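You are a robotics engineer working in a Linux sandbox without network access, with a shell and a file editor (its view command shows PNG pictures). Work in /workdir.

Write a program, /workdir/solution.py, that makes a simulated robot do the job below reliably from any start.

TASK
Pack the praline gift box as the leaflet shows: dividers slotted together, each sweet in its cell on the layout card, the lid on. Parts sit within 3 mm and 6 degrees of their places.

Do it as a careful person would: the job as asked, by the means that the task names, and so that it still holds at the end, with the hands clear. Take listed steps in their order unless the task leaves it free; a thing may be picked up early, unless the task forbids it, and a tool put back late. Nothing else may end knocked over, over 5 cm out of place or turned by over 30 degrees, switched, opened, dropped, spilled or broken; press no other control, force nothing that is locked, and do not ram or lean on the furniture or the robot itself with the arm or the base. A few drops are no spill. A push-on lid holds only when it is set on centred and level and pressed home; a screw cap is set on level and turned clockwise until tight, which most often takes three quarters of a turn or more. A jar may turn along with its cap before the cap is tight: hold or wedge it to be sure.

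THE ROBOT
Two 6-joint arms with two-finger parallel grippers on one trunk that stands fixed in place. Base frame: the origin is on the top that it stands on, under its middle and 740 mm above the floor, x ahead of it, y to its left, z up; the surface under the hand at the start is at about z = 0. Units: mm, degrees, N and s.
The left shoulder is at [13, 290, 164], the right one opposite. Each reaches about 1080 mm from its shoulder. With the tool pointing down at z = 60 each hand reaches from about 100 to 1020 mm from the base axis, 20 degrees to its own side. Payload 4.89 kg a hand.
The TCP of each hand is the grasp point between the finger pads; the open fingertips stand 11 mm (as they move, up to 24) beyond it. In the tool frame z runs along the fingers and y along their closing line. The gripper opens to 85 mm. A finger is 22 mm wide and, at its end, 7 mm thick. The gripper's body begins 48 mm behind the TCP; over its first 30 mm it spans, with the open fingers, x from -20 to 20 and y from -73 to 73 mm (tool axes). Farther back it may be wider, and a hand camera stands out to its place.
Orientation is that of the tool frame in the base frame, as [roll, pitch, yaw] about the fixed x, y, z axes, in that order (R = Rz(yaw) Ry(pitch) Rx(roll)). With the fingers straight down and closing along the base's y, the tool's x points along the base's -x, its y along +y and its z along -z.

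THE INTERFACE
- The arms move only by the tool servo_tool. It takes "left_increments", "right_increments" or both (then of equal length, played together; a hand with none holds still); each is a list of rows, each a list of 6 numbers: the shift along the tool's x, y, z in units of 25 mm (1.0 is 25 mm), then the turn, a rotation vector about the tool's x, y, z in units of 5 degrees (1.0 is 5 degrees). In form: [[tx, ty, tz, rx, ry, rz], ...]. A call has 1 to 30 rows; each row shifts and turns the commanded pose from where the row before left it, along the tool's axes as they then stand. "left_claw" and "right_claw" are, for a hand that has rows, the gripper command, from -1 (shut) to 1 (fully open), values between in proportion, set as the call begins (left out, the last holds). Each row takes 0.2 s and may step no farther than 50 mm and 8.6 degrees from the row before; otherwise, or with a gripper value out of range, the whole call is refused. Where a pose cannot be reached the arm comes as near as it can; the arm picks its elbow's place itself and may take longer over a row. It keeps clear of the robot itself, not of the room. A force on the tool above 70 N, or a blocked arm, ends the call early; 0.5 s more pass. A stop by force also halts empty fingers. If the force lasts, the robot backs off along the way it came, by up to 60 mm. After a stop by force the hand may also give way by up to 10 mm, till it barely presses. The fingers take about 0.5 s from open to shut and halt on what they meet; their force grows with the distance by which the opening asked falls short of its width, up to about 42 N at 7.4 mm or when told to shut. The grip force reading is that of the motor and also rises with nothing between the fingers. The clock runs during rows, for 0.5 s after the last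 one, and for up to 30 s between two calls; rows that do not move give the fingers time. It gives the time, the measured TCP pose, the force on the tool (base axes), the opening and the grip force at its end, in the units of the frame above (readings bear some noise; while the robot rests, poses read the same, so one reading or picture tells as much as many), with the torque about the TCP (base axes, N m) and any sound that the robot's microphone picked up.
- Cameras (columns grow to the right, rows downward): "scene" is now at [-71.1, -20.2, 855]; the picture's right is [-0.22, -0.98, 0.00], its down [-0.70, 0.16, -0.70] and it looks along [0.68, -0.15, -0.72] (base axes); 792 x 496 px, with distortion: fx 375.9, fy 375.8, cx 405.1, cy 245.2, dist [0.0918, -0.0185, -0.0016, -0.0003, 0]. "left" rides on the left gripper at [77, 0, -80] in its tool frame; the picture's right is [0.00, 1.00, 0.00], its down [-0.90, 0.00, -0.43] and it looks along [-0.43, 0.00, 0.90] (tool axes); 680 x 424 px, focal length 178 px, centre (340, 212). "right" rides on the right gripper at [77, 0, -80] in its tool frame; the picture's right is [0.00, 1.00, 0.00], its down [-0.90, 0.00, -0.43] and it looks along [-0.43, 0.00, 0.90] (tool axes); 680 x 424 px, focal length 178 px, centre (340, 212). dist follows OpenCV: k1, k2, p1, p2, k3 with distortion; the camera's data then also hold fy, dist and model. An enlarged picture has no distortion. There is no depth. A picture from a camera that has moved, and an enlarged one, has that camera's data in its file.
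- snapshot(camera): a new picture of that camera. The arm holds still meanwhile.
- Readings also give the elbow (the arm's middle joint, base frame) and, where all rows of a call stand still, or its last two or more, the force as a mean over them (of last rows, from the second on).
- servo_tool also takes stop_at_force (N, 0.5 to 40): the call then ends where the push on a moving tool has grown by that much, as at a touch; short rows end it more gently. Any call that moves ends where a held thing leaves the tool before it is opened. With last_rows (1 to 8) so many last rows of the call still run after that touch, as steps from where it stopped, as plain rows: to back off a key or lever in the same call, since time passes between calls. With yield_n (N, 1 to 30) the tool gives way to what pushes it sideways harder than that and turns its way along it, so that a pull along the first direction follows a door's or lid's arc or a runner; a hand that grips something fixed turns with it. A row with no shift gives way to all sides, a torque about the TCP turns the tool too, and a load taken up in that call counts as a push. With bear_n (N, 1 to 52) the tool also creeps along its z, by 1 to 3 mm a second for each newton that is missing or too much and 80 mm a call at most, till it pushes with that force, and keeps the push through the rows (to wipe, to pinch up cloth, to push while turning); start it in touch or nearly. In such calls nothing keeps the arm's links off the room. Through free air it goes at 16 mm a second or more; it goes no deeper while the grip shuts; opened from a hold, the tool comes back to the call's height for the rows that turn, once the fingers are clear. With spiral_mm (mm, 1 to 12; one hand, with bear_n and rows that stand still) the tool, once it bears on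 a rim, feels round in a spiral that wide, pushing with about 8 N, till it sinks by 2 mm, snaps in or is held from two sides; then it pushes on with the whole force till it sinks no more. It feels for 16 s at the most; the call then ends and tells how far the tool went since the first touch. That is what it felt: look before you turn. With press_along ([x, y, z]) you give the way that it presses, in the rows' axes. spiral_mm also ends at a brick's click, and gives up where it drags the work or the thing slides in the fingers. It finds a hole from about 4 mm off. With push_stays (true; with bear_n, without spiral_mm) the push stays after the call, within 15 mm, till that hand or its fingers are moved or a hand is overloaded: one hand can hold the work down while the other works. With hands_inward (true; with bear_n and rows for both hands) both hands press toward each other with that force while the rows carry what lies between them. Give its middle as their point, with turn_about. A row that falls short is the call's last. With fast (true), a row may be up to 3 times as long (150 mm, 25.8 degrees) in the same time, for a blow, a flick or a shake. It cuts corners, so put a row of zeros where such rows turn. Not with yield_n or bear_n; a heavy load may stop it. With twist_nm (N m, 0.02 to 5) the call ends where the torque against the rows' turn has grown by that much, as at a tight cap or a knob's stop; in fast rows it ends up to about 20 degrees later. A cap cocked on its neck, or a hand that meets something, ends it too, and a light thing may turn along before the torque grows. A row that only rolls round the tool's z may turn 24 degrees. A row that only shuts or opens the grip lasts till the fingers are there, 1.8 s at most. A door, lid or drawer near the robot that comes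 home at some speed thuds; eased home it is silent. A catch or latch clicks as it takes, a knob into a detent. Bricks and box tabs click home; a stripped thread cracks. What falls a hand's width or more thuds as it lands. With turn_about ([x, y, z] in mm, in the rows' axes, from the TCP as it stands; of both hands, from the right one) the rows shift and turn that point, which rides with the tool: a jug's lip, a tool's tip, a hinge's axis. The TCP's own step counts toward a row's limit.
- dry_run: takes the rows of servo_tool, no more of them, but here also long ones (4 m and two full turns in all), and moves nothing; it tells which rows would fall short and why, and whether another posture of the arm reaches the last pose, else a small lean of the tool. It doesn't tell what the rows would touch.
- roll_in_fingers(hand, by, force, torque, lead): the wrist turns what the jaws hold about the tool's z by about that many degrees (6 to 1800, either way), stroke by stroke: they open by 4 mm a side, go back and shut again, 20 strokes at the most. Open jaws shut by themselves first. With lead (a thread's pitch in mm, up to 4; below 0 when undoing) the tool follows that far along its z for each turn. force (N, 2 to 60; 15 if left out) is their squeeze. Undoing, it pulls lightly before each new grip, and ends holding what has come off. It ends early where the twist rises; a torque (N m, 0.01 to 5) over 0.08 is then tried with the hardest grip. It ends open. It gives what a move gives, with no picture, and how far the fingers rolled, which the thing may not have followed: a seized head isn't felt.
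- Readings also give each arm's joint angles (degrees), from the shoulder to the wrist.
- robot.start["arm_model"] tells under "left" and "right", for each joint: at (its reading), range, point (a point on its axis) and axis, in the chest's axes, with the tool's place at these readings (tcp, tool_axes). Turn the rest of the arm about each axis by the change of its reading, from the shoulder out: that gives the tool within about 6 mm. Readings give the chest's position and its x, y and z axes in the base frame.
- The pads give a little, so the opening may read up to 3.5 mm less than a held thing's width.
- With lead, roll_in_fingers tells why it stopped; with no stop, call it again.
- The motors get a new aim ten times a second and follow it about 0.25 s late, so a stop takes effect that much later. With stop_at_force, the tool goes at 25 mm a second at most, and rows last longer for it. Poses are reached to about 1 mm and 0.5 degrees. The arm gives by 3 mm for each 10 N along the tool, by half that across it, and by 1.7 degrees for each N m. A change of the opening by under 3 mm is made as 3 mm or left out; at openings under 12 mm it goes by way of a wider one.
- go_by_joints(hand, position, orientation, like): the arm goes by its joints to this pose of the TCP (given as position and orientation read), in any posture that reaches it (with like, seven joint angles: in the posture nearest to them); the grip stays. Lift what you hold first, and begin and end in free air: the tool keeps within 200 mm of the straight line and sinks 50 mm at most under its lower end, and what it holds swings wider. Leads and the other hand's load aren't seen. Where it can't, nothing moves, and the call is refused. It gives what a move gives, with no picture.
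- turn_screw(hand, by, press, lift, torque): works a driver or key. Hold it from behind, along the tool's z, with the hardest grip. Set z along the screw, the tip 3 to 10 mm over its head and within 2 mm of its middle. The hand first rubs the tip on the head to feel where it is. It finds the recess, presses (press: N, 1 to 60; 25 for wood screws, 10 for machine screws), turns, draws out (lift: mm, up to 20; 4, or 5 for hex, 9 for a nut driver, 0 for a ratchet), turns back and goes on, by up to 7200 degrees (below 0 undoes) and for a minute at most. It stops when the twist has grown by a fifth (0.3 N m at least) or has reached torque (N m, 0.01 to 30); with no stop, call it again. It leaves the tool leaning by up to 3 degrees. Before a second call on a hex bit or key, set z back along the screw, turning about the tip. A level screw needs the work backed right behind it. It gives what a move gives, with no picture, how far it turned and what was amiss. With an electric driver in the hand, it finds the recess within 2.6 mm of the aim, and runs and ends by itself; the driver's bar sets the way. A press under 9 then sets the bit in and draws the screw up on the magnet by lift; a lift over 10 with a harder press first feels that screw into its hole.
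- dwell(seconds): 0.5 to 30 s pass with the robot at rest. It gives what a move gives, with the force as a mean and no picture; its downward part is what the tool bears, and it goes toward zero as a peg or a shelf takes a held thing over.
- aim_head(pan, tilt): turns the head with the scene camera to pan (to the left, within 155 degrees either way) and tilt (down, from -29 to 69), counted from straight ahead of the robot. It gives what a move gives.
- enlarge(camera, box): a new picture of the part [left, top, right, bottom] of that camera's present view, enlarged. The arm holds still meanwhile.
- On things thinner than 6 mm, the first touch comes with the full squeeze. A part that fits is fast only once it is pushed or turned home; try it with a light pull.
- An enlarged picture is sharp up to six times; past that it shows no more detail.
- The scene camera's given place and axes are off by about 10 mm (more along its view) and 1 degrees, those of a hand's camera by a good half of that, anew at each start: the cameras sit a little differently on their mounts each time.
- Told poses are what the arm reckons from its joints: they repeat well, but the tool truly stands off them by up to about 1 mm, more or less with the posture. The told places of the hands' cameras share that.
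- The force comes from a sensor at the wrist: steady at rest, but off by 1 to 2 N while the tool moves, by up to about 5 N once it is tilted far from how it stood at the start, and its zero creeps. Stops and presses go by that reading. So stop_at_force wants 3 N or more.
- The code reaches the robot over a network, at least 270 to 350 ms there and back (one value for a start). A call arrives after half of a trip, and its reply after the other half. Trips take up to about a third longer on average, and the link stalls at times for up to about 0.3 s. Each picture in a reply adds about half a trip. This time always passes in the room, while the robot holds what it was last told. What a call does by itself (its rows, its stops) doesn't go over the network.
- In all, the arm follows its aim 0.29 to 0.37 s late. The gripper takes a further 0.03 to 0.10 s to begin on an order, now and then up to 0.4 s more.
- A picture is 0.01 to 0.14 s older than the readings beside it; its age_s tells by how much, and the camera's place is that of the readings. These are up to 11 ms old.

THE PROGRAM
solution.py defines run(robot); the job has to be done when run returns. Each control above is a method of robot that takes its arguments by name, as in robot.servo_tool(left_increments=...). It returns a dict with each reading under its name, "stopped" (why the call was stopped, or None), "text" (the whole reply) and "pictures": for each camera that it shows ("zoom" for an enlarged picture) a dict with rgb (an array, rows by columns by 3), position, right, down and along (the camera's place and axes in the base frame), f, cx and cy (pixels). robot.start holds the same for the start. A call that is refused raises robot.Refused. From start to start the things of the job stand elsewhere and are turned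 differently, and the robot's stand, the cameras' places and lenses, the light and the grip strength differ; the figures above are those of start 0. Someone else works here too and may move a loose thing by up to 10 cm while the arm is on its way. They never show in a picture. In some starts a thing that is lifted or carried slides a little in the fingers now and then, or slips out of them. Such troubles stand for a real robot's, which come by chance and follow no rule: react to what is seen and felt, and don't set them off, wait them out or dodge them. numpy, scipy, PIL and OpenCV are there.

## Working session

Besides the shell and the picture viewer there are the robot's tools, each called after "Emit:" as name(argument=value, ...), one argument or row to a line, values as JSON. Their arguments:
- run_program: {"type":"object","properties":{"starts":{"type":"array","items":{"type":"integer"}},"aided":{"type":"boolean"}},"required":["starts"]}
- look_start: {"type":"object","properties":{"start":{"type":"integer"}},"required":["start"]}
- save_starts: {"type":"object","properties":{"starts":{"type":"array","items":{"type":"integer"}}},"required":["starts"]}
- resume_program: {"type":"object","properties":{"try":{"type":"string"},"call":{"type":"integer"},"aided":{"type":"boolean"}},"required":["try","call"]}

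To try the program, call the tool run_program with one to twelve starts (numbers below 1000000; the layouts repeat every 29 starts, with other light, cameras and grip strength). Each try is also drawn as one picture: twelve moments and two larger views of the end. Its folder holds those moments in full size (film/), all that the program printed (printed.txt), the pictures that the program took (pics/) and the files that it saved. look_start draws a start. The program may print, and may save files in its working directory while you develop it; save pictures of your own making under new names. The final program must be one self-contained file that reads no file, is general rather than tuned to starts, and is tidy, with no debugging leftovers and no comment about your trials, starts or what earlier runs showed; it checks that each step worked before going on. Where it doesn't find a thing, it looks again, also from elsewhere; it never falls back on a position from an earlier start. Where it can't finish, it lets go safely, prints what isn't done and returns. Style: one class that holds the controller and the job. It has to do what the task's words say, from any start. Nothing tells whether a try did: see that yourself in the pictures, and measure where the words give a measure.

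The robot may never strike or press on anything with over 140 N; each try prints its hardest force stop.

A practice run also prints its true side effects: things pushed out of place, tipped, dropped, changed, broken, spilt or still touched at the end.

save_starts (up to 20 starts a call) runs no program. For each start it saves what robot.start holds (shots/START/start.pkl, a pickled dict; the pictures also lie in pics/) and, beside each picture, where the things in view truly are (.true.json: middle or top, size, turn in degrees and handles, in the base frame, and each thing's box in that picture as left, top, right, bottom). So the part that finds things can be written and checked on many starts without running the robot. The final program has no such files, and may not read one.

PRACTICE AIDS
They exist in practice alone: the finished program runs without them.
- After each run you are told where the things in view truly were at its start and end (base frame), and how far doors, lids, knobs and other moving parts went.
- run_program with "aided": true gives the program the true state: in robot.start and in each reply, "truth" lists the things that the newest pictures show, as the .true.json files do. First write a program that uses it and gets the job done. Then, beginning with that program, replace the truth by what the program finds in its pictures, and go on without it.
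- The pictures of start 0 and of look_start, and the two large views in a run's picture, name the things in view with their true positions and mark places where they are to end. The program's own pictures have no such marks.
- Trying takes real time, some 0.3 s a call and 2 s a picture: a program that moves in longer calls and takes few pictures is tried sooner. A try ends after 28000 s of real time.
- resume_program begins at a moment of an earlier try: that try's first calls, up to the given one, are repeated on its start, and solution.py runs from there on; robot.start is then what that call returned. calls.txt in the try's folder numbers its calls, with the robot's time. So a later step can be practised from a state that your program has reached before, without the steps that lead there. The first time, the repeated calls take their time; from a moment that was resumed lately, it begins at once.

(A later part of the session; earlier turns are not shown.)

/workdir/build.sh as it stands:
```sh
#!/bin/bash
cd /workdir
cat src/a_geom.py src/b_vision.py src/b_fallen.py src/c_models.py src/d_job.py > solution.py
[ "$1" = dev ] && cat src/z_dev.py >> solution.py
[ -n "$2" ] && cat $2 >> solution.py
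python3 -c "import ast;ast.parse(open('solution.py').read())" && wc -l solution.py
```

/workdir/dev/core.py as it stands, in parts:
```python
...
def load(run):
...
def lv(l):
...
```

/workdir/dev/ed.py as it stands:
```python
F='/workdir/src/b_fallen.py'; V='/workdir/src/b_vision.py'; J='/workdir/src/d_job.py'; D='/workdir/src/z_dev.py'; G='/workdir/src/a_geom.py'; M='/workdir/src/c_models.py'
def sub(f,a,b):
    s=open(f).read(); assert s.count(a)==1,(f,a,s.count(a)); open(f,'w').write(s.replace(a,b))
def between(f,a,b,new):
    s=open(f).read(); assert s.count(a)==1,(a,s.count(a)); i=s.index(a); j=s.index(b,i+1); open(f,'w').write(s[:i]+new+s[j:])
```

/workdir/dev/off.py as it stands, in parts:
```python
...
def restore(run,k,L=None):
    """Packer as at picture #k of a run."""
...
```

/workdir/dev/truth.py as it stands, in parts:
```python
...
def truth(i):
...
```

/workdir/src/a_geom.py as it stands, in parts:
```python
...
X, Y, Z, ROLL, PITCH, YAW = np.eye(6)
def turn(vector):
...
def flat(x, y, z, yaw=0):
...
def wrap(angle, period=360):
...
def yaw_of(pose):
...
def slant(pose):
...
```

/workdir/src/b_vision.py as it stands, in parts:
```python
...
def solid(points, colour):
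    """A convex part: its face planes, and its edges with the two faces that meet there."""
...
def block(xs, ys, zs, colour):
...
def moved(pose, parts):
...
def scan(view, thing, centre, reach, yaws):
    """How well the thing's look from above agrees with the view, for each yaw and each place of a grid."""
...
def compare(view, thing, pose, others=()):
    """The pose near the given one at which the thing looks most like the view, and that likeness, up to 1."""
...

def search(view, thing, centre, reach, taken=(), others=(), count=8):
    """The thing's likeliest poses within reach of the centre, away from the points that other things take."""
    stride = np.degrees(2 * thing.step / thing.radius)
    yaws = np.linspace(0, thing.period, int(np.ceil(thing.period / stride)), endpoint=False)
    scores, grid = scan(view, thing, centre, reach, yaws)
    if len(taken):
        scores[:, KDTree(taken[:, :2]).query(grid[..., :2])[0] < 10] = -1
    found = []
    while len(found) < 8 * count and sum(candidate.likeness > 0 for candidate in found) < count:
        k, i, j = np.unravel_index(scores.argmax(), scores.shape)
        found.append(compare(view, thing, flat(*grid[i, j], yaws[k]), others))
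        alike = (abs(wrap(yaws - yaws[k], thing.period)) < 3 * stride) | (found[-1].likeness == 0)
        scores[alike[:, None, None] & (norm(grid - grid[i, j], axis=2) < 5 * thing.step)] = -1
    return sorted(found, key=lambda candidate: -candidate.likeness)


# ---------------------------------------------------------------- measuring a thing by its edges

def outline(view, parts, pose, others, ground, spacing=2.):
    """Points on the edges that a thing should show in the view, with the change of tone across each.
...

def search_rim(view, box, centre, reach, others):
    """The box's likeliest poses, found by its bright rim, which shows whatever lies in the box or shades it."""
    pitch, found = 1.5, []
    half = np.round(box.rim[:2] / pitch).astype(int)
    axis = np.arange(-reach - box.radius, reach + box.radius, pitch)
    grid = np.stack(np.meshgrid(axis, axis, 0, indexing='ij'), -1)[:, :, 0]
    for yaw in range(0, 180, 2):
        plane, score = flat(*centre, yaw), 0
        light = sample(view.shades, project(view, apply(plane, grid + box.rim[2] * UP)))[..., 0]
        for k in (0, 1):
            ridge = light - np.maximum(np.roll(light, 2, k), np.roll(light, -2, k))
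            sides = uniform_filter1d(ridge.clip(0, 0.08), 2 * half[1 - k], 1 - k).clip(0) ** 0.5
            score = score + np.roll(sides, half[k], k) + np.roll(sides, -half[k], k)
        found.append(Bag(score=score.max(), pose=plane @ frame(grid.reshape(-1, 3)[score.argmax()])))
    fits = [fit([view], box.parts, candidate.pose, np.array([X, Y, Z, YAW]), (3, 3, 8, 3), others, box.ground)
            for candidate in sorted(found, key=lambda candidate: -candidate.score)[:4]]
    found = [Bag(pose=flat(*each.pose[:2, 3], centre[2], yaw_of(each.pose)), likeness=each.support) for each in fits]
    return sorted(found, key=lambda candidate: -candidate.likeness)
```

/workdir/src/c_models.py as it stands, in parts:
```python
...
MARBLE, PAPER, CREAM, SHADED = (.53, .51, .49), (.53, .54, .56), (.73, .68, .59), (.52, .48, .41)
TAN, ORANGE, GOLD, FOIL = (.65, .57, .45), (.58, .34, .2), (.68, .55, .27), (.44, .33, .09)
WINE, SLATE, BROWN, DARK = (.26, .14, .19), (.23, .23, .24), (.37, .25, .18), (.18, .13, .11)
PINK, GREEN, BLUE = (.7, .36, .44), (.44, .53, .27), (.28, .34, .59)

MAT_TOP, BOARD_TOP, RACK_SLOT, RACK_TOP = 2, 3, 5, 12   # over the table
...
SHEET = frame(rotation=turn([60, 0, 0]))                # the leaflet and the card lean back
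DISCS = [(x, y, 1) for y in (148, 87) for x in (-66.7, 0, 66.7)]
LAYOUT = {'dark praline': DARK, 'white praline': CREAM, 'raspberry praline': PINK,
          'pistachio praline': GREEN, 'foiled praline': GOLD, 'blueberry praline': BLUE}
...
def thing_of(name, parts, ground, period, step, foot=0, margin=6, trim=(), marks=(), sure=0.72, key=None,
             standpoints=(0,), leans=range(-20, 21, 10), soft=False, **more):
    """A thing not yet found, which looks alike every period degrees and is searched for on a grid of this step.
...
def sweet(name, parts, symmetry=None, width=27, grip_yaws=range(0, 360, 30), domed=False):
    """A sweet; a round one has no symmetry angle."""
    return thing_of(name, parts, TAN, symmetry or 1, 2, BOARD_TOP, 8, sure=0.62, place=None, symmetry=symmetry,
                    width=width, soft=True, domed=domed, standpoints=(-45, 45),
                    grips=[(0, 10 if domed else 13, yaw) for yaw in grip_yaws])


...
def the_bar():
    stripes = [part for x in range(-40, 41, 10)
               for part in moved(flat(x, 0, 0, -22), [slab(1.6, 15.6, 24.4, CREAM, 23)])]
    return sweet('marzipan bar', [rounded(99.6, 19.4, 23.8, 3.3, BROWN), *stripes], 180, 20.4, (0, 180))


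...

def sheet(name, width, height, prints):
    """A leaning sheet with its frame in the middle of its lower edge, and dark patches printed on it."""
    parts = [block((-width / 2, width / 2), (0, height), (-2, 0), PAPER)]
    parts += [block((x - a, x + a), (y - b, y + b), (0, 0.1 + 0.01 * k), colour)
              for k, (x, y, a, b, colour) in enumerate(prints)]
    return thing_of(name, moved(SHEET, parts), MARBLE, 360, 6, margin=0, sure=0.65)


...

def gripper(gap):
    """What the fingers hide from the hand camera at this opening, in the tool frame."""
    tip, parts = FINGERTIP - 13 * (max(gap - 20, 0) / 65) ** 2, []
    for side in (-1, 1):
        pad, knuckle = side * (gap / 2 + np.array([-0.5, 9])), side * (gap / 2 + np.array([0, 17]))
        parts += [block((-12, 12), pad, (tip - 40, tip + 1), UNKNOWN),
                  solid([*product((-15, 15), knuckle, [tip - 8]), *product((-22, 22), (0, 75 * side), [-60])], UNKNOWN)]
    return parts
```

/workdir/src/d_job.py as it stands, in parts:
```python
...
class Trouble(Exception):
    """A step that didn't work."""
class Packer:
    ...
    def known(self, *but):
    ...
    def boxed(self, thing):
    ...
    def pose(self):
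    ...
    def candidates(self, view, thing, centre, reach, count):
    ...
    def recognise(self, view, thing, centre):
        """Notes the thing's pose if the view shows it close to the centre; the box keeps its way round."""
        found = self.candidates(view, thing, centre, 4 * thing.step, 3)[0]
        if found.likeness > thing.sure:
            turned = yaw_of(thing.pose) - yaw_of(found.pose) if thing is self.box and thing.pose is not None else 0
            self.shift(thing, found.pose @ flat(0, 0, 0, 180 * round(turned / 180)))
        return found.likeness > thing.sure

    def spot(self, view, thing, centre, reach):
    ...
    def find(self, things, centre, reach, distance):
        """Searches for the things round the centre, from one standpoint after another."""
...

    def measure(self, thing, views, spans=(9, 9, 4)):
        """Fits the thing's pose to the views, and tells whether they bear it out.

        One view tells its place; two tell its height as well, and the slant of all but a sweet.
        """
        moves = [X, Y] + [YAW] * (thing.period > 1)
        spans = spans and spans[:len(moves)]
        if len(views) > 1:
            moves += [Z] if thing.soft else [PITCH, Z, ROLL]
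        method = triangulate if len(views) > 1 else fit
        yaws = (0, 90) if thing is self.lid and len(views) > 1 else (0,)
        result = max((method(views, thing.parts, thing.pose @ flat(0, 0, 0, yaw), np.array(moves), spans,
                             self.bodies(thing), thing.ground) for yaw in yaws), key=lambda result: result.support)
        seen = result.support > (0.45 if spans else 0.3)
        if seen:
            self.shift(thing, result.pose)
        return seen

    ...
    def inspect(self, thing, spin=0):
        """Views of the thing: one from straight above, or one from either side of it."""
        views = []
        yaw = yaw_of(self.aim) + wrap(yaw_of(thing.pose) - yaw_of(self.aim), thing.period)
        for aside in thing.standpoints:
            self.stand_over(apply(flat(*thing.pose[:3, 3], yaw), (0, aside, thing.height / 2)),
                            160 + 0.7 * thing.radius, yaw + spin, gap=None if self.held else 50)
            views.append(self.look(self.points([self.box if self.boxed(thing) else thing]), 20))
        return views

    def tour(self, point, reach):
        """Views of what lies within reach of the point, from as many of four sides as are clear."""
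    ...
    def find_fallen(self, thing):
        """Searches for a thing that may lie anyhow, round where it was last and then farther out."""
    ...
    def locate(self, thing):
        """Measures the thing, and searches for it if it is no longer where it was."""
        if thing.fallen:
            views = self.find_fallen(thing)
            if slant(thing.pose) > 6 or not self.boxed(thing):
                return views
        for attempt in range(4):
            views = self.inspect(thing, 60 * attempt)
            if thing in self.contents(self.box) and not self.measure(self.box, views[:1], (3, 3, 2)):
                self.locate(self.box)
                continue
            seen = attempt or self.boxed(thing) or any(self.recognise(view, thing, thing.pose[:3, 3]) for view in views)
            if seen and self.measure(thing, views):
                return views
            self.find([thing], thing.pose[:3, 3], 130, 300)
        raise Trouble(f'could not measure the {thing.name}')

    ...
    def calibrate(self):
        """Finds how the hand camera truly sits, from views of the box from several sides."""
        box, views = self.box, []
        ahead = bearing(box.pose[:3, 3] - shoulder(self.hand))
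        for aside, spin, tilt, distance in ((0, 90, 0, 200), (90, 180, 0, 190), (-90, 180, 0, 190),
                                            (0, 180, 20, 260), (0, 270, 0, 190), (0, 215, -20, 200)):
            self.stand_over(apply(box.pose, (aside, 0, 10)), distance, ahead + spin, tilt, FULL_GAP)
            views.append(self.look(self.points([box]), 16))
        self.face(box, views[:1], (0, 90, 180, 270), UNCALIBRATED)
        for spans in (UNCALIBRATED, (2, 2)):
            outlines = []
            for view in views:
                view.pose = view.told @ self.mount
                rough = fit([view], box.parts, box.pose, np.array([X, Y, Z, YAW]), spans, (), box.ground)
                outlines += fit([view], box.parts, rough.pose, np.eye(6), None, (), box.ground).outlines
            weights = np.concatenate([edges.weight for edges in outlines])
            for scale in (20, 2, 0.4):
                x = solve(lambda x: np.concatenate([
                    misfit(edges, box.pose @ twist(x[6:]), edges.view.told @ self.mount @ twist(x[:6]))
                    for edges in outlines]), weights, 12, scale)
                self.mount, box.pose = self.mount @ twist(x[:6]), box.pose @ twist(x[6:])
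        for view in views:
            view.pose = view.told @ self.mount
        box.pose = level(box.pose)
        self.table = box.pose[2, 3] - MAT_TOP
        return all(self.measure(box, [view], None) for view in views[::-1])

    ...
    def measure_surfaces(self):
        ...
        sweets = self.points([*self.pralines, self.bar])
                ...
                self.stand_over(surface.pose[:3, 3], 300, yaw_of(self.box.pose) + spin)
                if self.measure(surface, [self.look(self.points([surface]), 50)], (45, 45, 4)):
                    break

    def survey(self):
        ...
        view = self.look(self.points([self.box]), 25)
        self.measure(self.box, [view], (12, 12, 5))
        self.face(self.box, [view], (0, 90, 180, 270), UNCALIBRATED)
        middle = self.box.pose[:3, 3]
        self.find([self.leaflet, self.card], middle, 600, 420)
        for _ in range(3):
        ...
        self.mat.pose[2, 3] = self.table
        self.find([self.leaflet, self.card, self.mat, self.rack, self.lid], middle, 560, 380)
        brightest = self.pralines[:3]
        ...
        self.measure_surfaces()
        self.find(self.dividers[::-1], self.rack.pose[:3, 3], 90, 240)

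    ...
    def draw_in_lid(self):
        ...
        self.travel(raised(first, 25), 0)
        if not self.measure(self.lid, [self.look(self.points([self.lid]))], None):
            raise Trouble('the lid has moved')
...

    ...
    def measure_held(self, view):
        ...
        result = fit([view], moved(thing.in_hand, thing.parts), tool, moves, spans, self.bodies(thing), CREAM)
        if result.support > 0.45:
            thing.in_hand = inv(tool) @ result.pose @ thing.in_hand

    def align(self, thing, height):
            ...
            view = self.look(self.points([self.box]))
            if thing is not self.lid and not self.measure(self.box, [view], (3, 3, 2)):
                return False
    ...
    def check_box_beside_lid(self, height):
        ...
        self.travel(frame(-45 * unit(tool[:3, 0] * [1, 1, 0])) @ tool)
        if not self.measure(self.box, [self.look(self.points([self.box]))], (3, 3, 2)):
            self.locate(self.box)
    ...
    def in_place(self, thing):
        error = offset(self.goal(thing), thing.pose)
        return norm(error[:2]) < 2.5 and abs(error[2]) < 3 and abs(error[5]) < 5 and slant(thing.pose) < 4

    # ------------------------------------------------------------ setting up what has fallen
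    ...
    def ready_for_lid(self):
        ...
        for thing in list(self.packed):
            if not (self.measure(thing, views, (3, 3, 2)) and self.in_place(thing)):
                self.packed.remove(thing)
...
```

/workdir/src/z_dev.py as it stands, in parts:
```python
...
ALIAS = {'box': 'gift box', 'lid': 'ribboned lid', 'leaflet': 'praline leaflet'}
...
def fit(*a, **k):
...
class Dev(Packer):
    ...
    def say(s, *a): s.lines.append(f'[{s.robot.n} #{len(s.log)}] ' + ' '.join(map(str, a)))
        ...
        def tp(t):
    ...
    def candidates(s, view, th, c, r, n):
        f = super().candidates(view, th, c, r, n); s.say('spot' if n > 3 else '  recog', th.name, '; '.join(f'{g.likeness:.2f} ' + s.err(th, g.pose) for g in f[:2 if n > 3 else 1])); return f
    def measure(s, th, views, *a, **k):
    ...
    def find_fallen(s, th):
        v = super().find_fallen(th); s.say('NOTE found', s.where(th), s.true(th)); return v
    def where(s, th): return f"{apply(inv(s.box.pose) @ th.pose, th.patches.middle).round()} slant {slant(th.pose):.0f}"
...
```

View /workdir/dev/a.png

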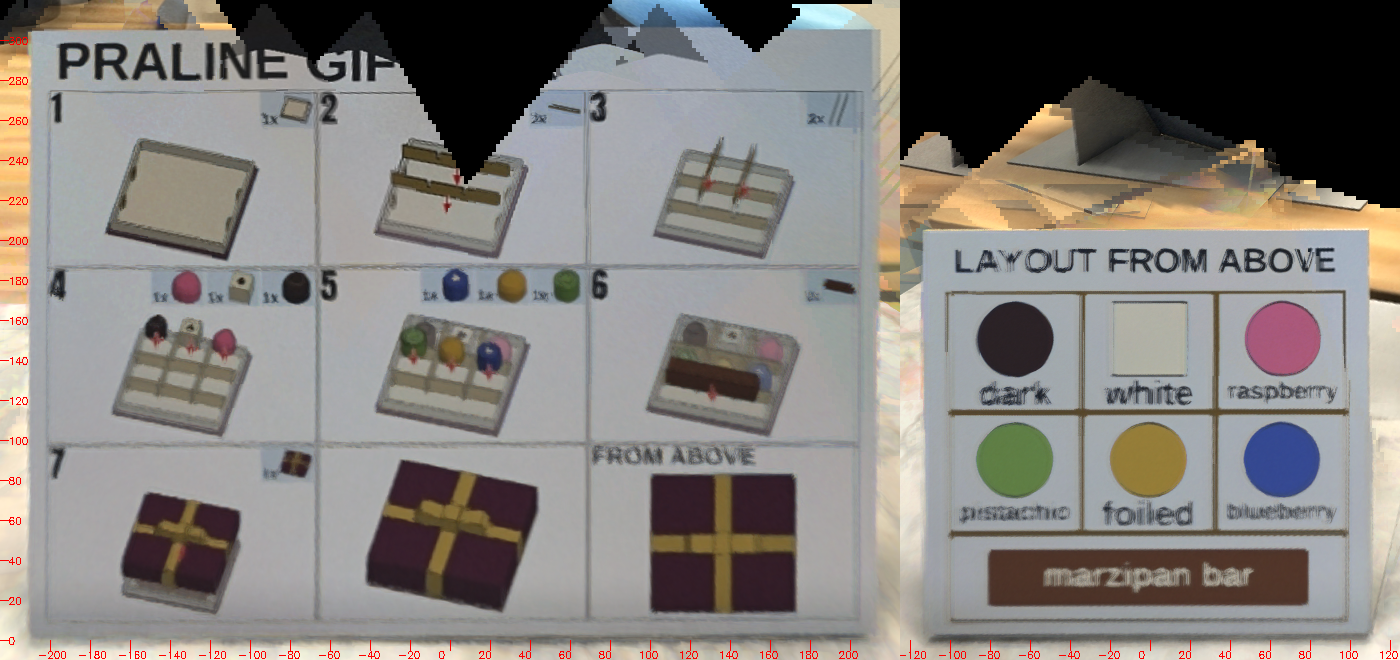

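```bash
cd /workdir/dev; cat > e1.py <<'EOF'
from ed import *
between(M,"def sheet(name","def gripper",'''def oblong(left, right, low, high):
    return list(product((left, right), (low, high)))


def sheet(name, width, height, title, prints):
    """A leaning sheet with its frame in the middle of its lower edge; its prints are convex outlines with colours."""
    patches = [solid([(x, y, z) for x, y in corners for z in (0, 0.1 + 0.01 * k)], INK * np.array(colour))
               for k, (corners, colour) in enumerate([(title, LETTERS), *prints])]
    parts = [block((-width / 2, width / 2), (0, height), (-2, 0), PAPER), *patches[1:]]
    return thing_of(name, moved(SHEET, parts), MARBLE, 360, 6, 0, 0, moved(SHEET, patches[:1]), sure=0.55)


def the_leaflet():
    return sheet('leaflet', 421, 303, oblong(-197, 75, 277.5, 296.5), [
        ([(-157.5, 248.5), (-97, 237), (-111.5, 188), (-173, 201.5)], LETTERS),
        ([(-154.5, 244), (-102.5, 234), (-114.5, 193.5), (-167.5, 204.5)], CREAM),
        ([(109.5, 137.5), (154, 130), (151, 116.5), (106.5, 124.5)], DARK),
        ([(-153.5, 71.5), (-106, 62), (-106.5, 53.5), (-116.5, 20.5), (-164, 29), (-164.5, 37.5)], WINE),
        ([(-26.5, 87), (42.5, 74.5), (42, 63), (26, 12.5), (-42.5, 26.5), (-42, 37.5)], WINE),
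        ([(-34, 65), (34.5, 52.5), (32.5, 46), (-36, 58.5)], GOLD),
        ([(4.5, 81), (12.5, 80), (-5, 20), (-12.5, 21.5)], GOLD),
        (oblong(99.5, 172, 12, 80.5), WINE),
        (oblong(131.5, 139.5, 12, 80.5), GOLD),
        (oblong(99.5, 172, 42, 50), GOLD)])


def the_card():
    rim = np.array([turn([0, 0, angle])[:2, 0] for angle in range(0, 360, 20)])
    discs = [(middle[:2] + 19 * rim, colour) for middle, colour in zip(DISCS, LAYOUT.values())]
    return sheet('layout card', 222, 203, oblong(-95, 95, 181, 193), [(oblong(-79.5, 79.5, 15, 42.5), BROWN), *discs])


''')
sub(M,"PINK, GREEN, BLUE = (.7, .36, .44), (.44, .53, .27), (.28, .34, .59)\n","PINK, GREEN, BLUE, LETTERS = (.7, .36, .44), (.44, .53, .27), (.28, .34, .59), (.42, .42, .44)\nINK = 0.72      # how bright a printed colour is against the real one\n")
sub(M,"180, 20.4, (0, 180))","180, 20.4, (0, 180))")
sub(M,"8, sure=0.62, place=None","8, sure=0.55, place=None")
between(V,"def search(view, thing","\n\n# ---------------------------------------------------------------- measuring a thing by",'')
sub(V,"def search_rim(",'''# ---------------------------------------------------------------- searching by colours and edges

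SPANS = (12, 12, 4)     # how far in x, y and yaw a thing may stand from where its colours put it
BORNE_OUT = 0.45        # the share of a thing's edges that has to show


def level_moves(thing):
    return np.array([X, Y, YAW][:3 if thing.period > 1 else 2])


def examine(view, thing, pose, others):
    """The thing's best pose near the given one; it is sure if both its colours and its edges show there."""
    found, moves = compare(view, thing, pose, others), level_moves(thing)
    edges = Bag(pose=found.pose, support=0)
    if found.likeness > thing.sure - 0.2:
        edges = fit([view], thing.parts, found.pose, moves, SPANS[:len(moves)], others, thing.ground)
    return Bag(pose=edges.pose if edges.support > BORNE_OUT else found.pose, likeness=found.likeness,
               worth=found.likeness + edges.support, sure=found.likeness > thing.sure and edges.support > BORNE_OUT)


def search(view, thing, centre, reach, taken=(), others=(), count=8):
    """The thing's likeliest poses within reach of the centre, away from the points that other things take."""
    stride = np.degrees(2 * thing.step / thing.radius)
    yaws = np.linspace(0, thing.period, int(np.ceil(thing.period / stride)), endpoint=False)
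    scores, grid = scan(view, thing, centre, reach, yaws)
    if len(taken):
        scores[:, KDTree(taken[:, :2]).query(grid[..., :2])[0] < 10] = -1
    found = []
    while len(found) < (count if any(each.sure for each in found) else 5 * count):
        k, i, j = np.unravel_index(scores.argmax(), scores.shape)
        found.append(examine(view, thing, flat(*grid[i, j], yaws[k]), others))
        alike = (abs(wrap(yaws - yaws[k], thing.period)) < 3 * stride) | (found[-1].likeness == 0)
        scores[alike[:, None, None] & (norm(grid - grid[i, j], axis=2) < 6 * thing.step)] = -1
    return sorted(found, key=lambda each: -each.worth)


def search_rim(''')
sub(V,"""    found = [Bag(pose=flat(*each.pose[:2, 3], centre[2], yaw_of(each.pose)), likeness=each.support) for each in fits]
    return sorted(found, key=lambda candidate: -candidate.likeness)""","""    return [Bag(pose=flat(*each.pose[:2, 3], centre[2], yaw_of(each.pose)), likeness=each.support,
                sure=each.support > box.sure) for each in sorted(fits, key=lambda each: -each.support)]""")
sub(J,"""        if found.likeness > thing.sure:
            turned""","""        if found.sure:
            turned""")
sub(J,"        return found.likeness > thing.sure\n","        return found.sure\n")
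sub(J,"    def measure(self, thing, views, spans=(9, 9, 4)):","    def measure(self, thing, views, spans=SPANS):")
sub(J,"""        moves = [X, Y] + [YAW] * (thing.period > 1)
""","""        moves = list(level_moves(thing))
""")
sub(J,"seen = result.support > (0.45 if spans else 0.3)","seen = result.support > (BORNE_OUT if spans else 0.3)")
sub(J,"        if result.support > 0.45:","        if result.support > BORNE_OUT:")
sub(J,"""                    return views
        raise Trouble(f'could not find the {thing.name} again')
""","""                    return views
        return None
""")
sub(J,"""            views = self.find_fallen(thing)
            if slant(thing.pose) > 6 or not self.boxed(thing):
                return views
""","""            views = self.find_fallen(thing)
            if views is None:
                self.find([thing], self.box.pose[:3, 3], 420, 380)
                thing.fallen = False
            elif slant(thing.pose) > 6 or not self.boxed(thing):
                return views
""")
sub(J,"self.find([self.leaflet, self.card], middle, 600, 420)","self.find([self.card, self.leaflet], middle, 600, 420)")
sub(J,"self.find([self.leaflet, self.card, self.mat,","self.find([self.card, self.leaflet, self.mat,")
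sub(D,"f'{g.likeness:.2f} ' + s.err","f'{g.likeness:.2f}+{getattr(g, \"worth\", 0) - g.likeness:.2f} ' + s.err")
sub(D,"v = super().find_fallen(th); s.say('NOTE found', s.where(th)","v = super().find_fallen(th); s.say('NOTE found' if v else 'NOTE NOT FOUND', s.where(th)")
EOF
python3 e1.py
cat > y13.py <<'EOF'
from off import *
import time
runs=sorted(glob.glob('/workdir/runs/04[78]*')+glob.glob('/workdir/runs/052*')+glob.glob('/workdir/runs/037_start[357][246]'))[int(sys.argv[1])::2]
R=[]; only=sys.argv[2].split(',') if len(sys.argv)>2 else None
for d in runs:
    run=d.split('/')[-1]; L=load(run); k0=[i for i,l in enumerate(L) if l['tag']=='inspect'][0]; F,_,_=restore(run,k0+1,L)
    T0=truth(int(run.split('start')[1])%29)
    TR={}
    for l in L[:k0]:
        for q in l['truth'] or []: TR[(q['name'],tuple(np.round(q['centre'][:2],-1)) if 'div' in q['name'] else 0)]=q
    def twins(t):
        c=[tp(q) for (n,_),q in TR.items() if n==ALIAS.get(t.name,t.name)] if t.name not in('mat','rack') else []
        return c or [keep[id(t)]]
    F.board.pose=None; everything=F.known(); keep={id(t):t.pose for t in everything}
    cal=max(i for i,l in enumerate(L[:k0]) if l['tag']=='calibrate'); c0=min(i for i,l in enumerate(L[:k0]) if l['tag']=='calibrate'); finds=[i for i,l in enumerate(L[:k0]) if l['tag']=='find' and i>cal]
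    rc=[i for i,l in enumerate(L) if l['tag']=='read_card'][-1]; among=np.median([q.pose[:3,3] for q in F.pralines[:3]],0)
    pre=[i for i,l in enumerate(L[:c0]) if l['tag']=='find'][1]
    plan=[(pre,[F.card,F.leaflet],600),(finds[0],[F.card,F.leaflet,F.mat,F.rack,F.lid],560),([i for i in finds if i>rc][0],[*F.pralines,F.bar],150),([i for i in finds if any(n=='marzipan bar' for n,_ in L[i]['poses'])][0],F.dividers[::-1],90)]
    for t in everything:
        if t not in(F.box,F.mat): t.pose=None
    table=F.table
    for i,things,reach in plan:
        v=lv(L[i]); F.table=L[i]['table']
        for t in things:
            if only and t.name[:4] not in only: t.pose=keep[id(t)]; continue
            c=F.box.pose[:3,3] if reach>200 else F.rack.pose[:3,3] if reach<100 else among; t0=time.time()
            f=F.candidates(v,t,c,reach,8); dt=time.time()-t0; best=None
            for k,g in enumerate(f):
                Q=min(twins(t),key=lambda Q:norm(g.pose[:2,3]-Q[:2,3])); e=norm(g.pose[:2,3]-Q[:2,3]); ya=abs(wrap(yaw_of(g.pose)-yaw_of(Q),t.period))*t.radius/57*(t.period>1)
                R.append((t.name+('0' if reach==600 else ''),run+str(id(t)),k,e,ya,g.likeness,g.worth-g.likeness,g.sure,dt))
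                if best is None and e<25 and g.sure: best=g.pose
            t.pose=best if best is not None else keep[id(t)] if 'div' in t.name else twins(t)[0]
pickle.dump(R,open(f'y13_{sys.argv[1]}.pkl','wb'))
EOF
cat > y14.py <<'EOF'
import pickle,numpy as np
np.set_printoptions(precision=2,suppress=True,linewidth=200)
R=pickle.load(open('y13_0.pkl','rb'))+pickle.load(open('y13_1.pkl','rb'))
for n in dict.fromkeys(r[0] for r in R):
    W=[r for r in R if r[0]==n]; runs=set(r[1] for r in W); lim=25 if n[:2] in('le','la') else 7
    ok=lambda r:r[3]<lim and r[4]<lim
    top=[r for r in W if r[2]==0]; T=np.array([r[5:7] for r in top if ok(r)] or [(0,0)])
    Fa=[r for r in W if r[3]>2*lim or r[4]>3*lim]; S=[r for r in Fa if r[7]]; Fa=np.array([r[5:7] for r in Fa] or [(0,0)])
    print(f'{n[:13]:13s} top ok {len(T)}/{len(top)} sure {sum(r[7] and ok(r) for r in top)} like {np.sort(T[:,0])[:2]} sup {np.sort(T[:,1])[:3]} med {np.median(T,0)} | F like {Fa[:,0].max():.2f} sup {Fa[:,1].max():.2f} falsesure {len(S)} top {sum(r[2]==0 for r in S)} t {np.mean([r[8] for r in top]):.1f}')
EOF
(OMP_NUM_THREADS=1 python3 y13.py 0 & OMP_NUM_THREADS=1 python3 y13.py 1; wait) 2>&1 | tail -5; python3 y14.py
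```

```text
layout card0  top ok 20/20 sure 20 like [0.59 0.65] sup [0.53 0.55 0.6 ] med [0.94 0.76] | F like 0.59 sup 0.33 falsesure 0 top 0 t 2.0
leaflet0      top ok 20/20 sure 20 like [0.63 0.66] sup [0.51 0.54 0.57] med [0.89 0.74] | F like 0.71 sup 0.41 falsesure 0 top 0 t 3.5
layout card   top ok 20/20 sure 19 like [0.46 0.61] sup [0.74 0.75 0.76] med [0.94 0.81] | F like 0.60 sup 0.32 falsesure 0 top 0 t 1.8
leaflet       top ok 17/20 sure 17 like [0.65 0.7 ] sup [0.74 0.75 0.75] med [0.84 0.79] | F like 0.75 sup 0.40 falsesure 0 top 0 t 3.2
mat           top ok 20/20 sure 20 like [0.86 0.86] sup [0.97 0.98 0.98] med [0.87 0.99] | F like 0.67 sup 0.59 falsesure 26 top 0 t 1.2
rack          top ok 20/20 sure 20 like [0.77 0.78] sup [0.59 0.65 0.74] med [0.81 0.86] | F like 0.76 sup 0.62 falsesure 0 top 0 t 0.9
lid           top ok 20/20 sure 19 like [0.54 0.85] sup [0.69 0.76 0.77] med [0.94 0.87] | F like 0.82 sup 0.70 falsesure 7 top 0 t 1.5
raspberry pra top ok 20/20 sure 20 like [0.77 0.8 ] sup [0.8  0.82 0.84] med [0.87 0.93] | F like 0.45 sup 0.96 falsesure 0 top 0 t 0.3
pistachio pra top ok 20/20 sure 20 like [0.79 0.81] sup [0.73 0.74 0.75] med [0.85 0.88] | F like 0.64 sup 0.50 falsesure 0 top 0 t 0.4
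blueberry pra top ok 20/20 sure 20 like [0.89 0.89] sup [0.66 0.66 0.67] med [0.94 0.82] | F like 0.42 sup 0.28 falsesure 0 top 0 t 0.3
dark praline  top ok 20/20 sure 20 like [0.81 0.82] sup [0.78 0.8  0.81] med [0.88 0.88] | F like 0.65 sup 0.53 falsesure 0 top 0 t 0.5
foiled pralin top ok 20/20 sure 20 like [0.7 0.8] sup [0.58 0.68 0.71] med [0.85 0.81] | F like 0.50 sup 0.53 falsesure 0 top 0 t 0.4
white praline top ok 19/20 sure 19 like [0.76 0.77] sup [0.52 0.57 0.63] med [0.83 0.7 ] | F like 0.67 sup 0.39 falsesure 0 top 0 t 0.5
marzipan bar  top ok 20/20 sure 20 like [0.63 0.63] sup [0.76 0.81 0.82] med [0.69 0.95] | F like 0.74 sup 0.75 falsesure 4 top 0 t 1.0
short divider top ok 40/40 sure 40 like [0.8 0.8] sup [0.72 0.75 0.75] med [0.9  0.85] | F like 0.63 sup 0.61 falsesure 60 top 0 t 0.8
long divider  top ok 40/40 sure 40 like [0.62 0.62] sup [0.63 0.72 0.72] med [0.69 0.84] | F like 0.48 sup 0.54 falsesure 0 top 0 t 1.0
```

```bash
cd /workdir; for d in runs/052*; do awk '/===== blueberry/{f=1;next} /=====/{f=0} f' $d/trace.txt | grep -E "inhand|measure blueb|IN PLACE" | sed -E 's/.*(inhand|measure|IN PLACE).*\[ *[-0-9.]+ +[-0-9.]+ +[-0-9.]+ +([-0-9.]+) *\].*/\1 \2/' | tr '\n' ' '; echo; done; grep -h "recog short divider" runs/052*/trace.txt | awk '{print $6}' | sort -n | head -30 | tr '\n' ' '
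```

```text
measure 0.6 measure -0.1 inhand -0.4 measure -1.1 IN PLACE 1.3 
measure -0.3 measure 0. inhand -0.5 measure 0.5 IN PLACE -2.2 
measure -0.9 measure -0.1 inhand -0.2 inhand -0.2 measure -1.9 IN PLACE -4.6 
measure -0.2 measure 0.1 inhand -0.7 inhand -0. measure -2.6 IN PLACE -4.6 
measure 0.5 measure 0.3 inhand -0.2 measure -3.3 IN PLACE -1.1 
measure 0. measure 0.4 inhand 0.2 inhand 0.1 measure -3. IN PLACE 0.1 
measure -0.2 measure 0. inhand -0.1 inhand -0.2 measure -4.5 IN PLACE -1.6 
measure 1. measure 0.2 inhand -1.8 measure -1.7 IN PLACE 2.2 measure 0.4 IN PLACE 4.2 measure 0.8 IN PLACE 4.6 
0.65 0.65 0.66 0.66 0.68 0.69 0.71 0.72 0.79 0.83 0.87 0.88 0.88 0.89 0.90 0.90 0.91 0.91 0.91 0.91 0.91 0.91 0.92 0.93 0.93 0.94 0.94 0.95 0.96 0.96 
```

```bash
cd /workdir/dev; cat > e1.py <<'EOF'
from ed import *
between(V,"SPANS = (12, 12, 4)","def examine",'''BORNE_OUT = 0.45        # the share of a thing's edges that has to show


def spans_of(thing, reach):
    """How far in x, y and, unless it is round, in yaw a thing is looked for."""
    return (reach, reach, 3 + 20 * reach / thing.radius)[:3 if thing.period > 1 else 2]


''')
sub(V,"found, moves = compare(view, thing, pose, others), level_moves(thing)","found, spans = compare(view, thing, pose, others), spans_of(thing, 12)")
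sub(V,"found.pose, moves, SPANS[:len(moves)], others","found.pose, np.array([X, Y, YAW][:len(spans)]), spans, others")
sub(J,"spans=SPANS):","reach=12):")
sub(J,'''"""Fits the thing's pose to the views, and tells whether they bear it out.''','''"""Fits the thing's pose, within reach of where it was, to the views, and tells whether they bear it out.''')
sub(J,"""        moves = list(level_moves(thing))
        spans = spans and spans[:len(moves)]
""","""        moves, spans = [X, Y] + [YAW] * (thing.period > 1), reach and spans_of(thing, reach)
""")
sub(J,"(BORNE_OUT if spans else 0.3)","(BORNE_OUT if reach else 0.3)")
s=open(J).read()
import re
print(re.findall(r'self\.measure\(.*',s))
s=s.replace("views[:1], (3, 3, 2))","views[:1], 3)").replace("[view], None)","[view], 0)").replace("50)], (45, 45, 4))","50)], 45)").replace("[view], (12, 12, 5))","[view])").replace("[view], (3, 3, 2))","[view], 3)").replace("]))], (3, 3, 2))","]))], 3)").replace("]))], None)","]))], 0)").replace("views, (3, 3, 2))","views, 3)")
print(re.findall(r'self\.measure\(.*',s)); open(J,'w').write(s)
sub(J,"self.find(self.dividers[::-1],","self.find(self.dividers,")
sub(J,"""        return norm(error[:2]) < 2.5 and abs(error[2]) < 3 and abs(error[5]) < 5 and slant(thing.pose) < 4
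""","""        turned = abs(error[5]) - np.degrees(0.6 / thing.radius)         # less what the pictures can't resolve
        return norm(error[:2]) < 2.5 and abs(error[2]) < 3 and turned < 5 and slant(thing.pose) < 4
""")
sub('/workdir/dev/y13.py',"F.dividers[::-1]","F.dividers")
EOF
python3 e1.py; cd ..; ./build.sh dev;  awk 'length>120' src/[abcd]_*.py
```

```text
['self.measure(self.box, views[:1], (3, 3, 2)):', 'self.measure(thing, views):', 'self.measure(box, [view], None) for view in views[::-1])', 'self.measure(surface, [self.look(self.points([surface]), 50)], (45, 45, 4)):', 'self.measure(self.box, [view], (12, 12, 5))', 'self.measure(self.lid, [self.look(self.points([self.lid]))], None):', 'self.measure(thing, [view], None):', 'self.measure(self.box, [view], (3, 3, 2)):', 'self.measure(self.box, [self.look(self.points([self.box]))], (3, 3, 2)):', 'self.measure(thing, views, (3, 3, 2)) and self.in_place(thing)):']
['self.measure(self.box, views[:1], 3):', 'self.measure(thing, views):', 'self.measure(box, [view], 0) for view in views[::-1])', 'self.measure(surface, [self.look(self.points([surface]), 50)], 45):', 'self.measure(self.box, [view])', 'self.measure(self.lid, [self.look(self.points([self.lid]))], 0):', 'self.measure(thing, [view], 0):', 'self.measure(self.box, [view], 3):', 'self.measure(self.box, [self.look(self.points([self.box]))], 3):', 'self.measure(thing, views, 3) and self.in_place(thing)):']
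1959 solution.py
```

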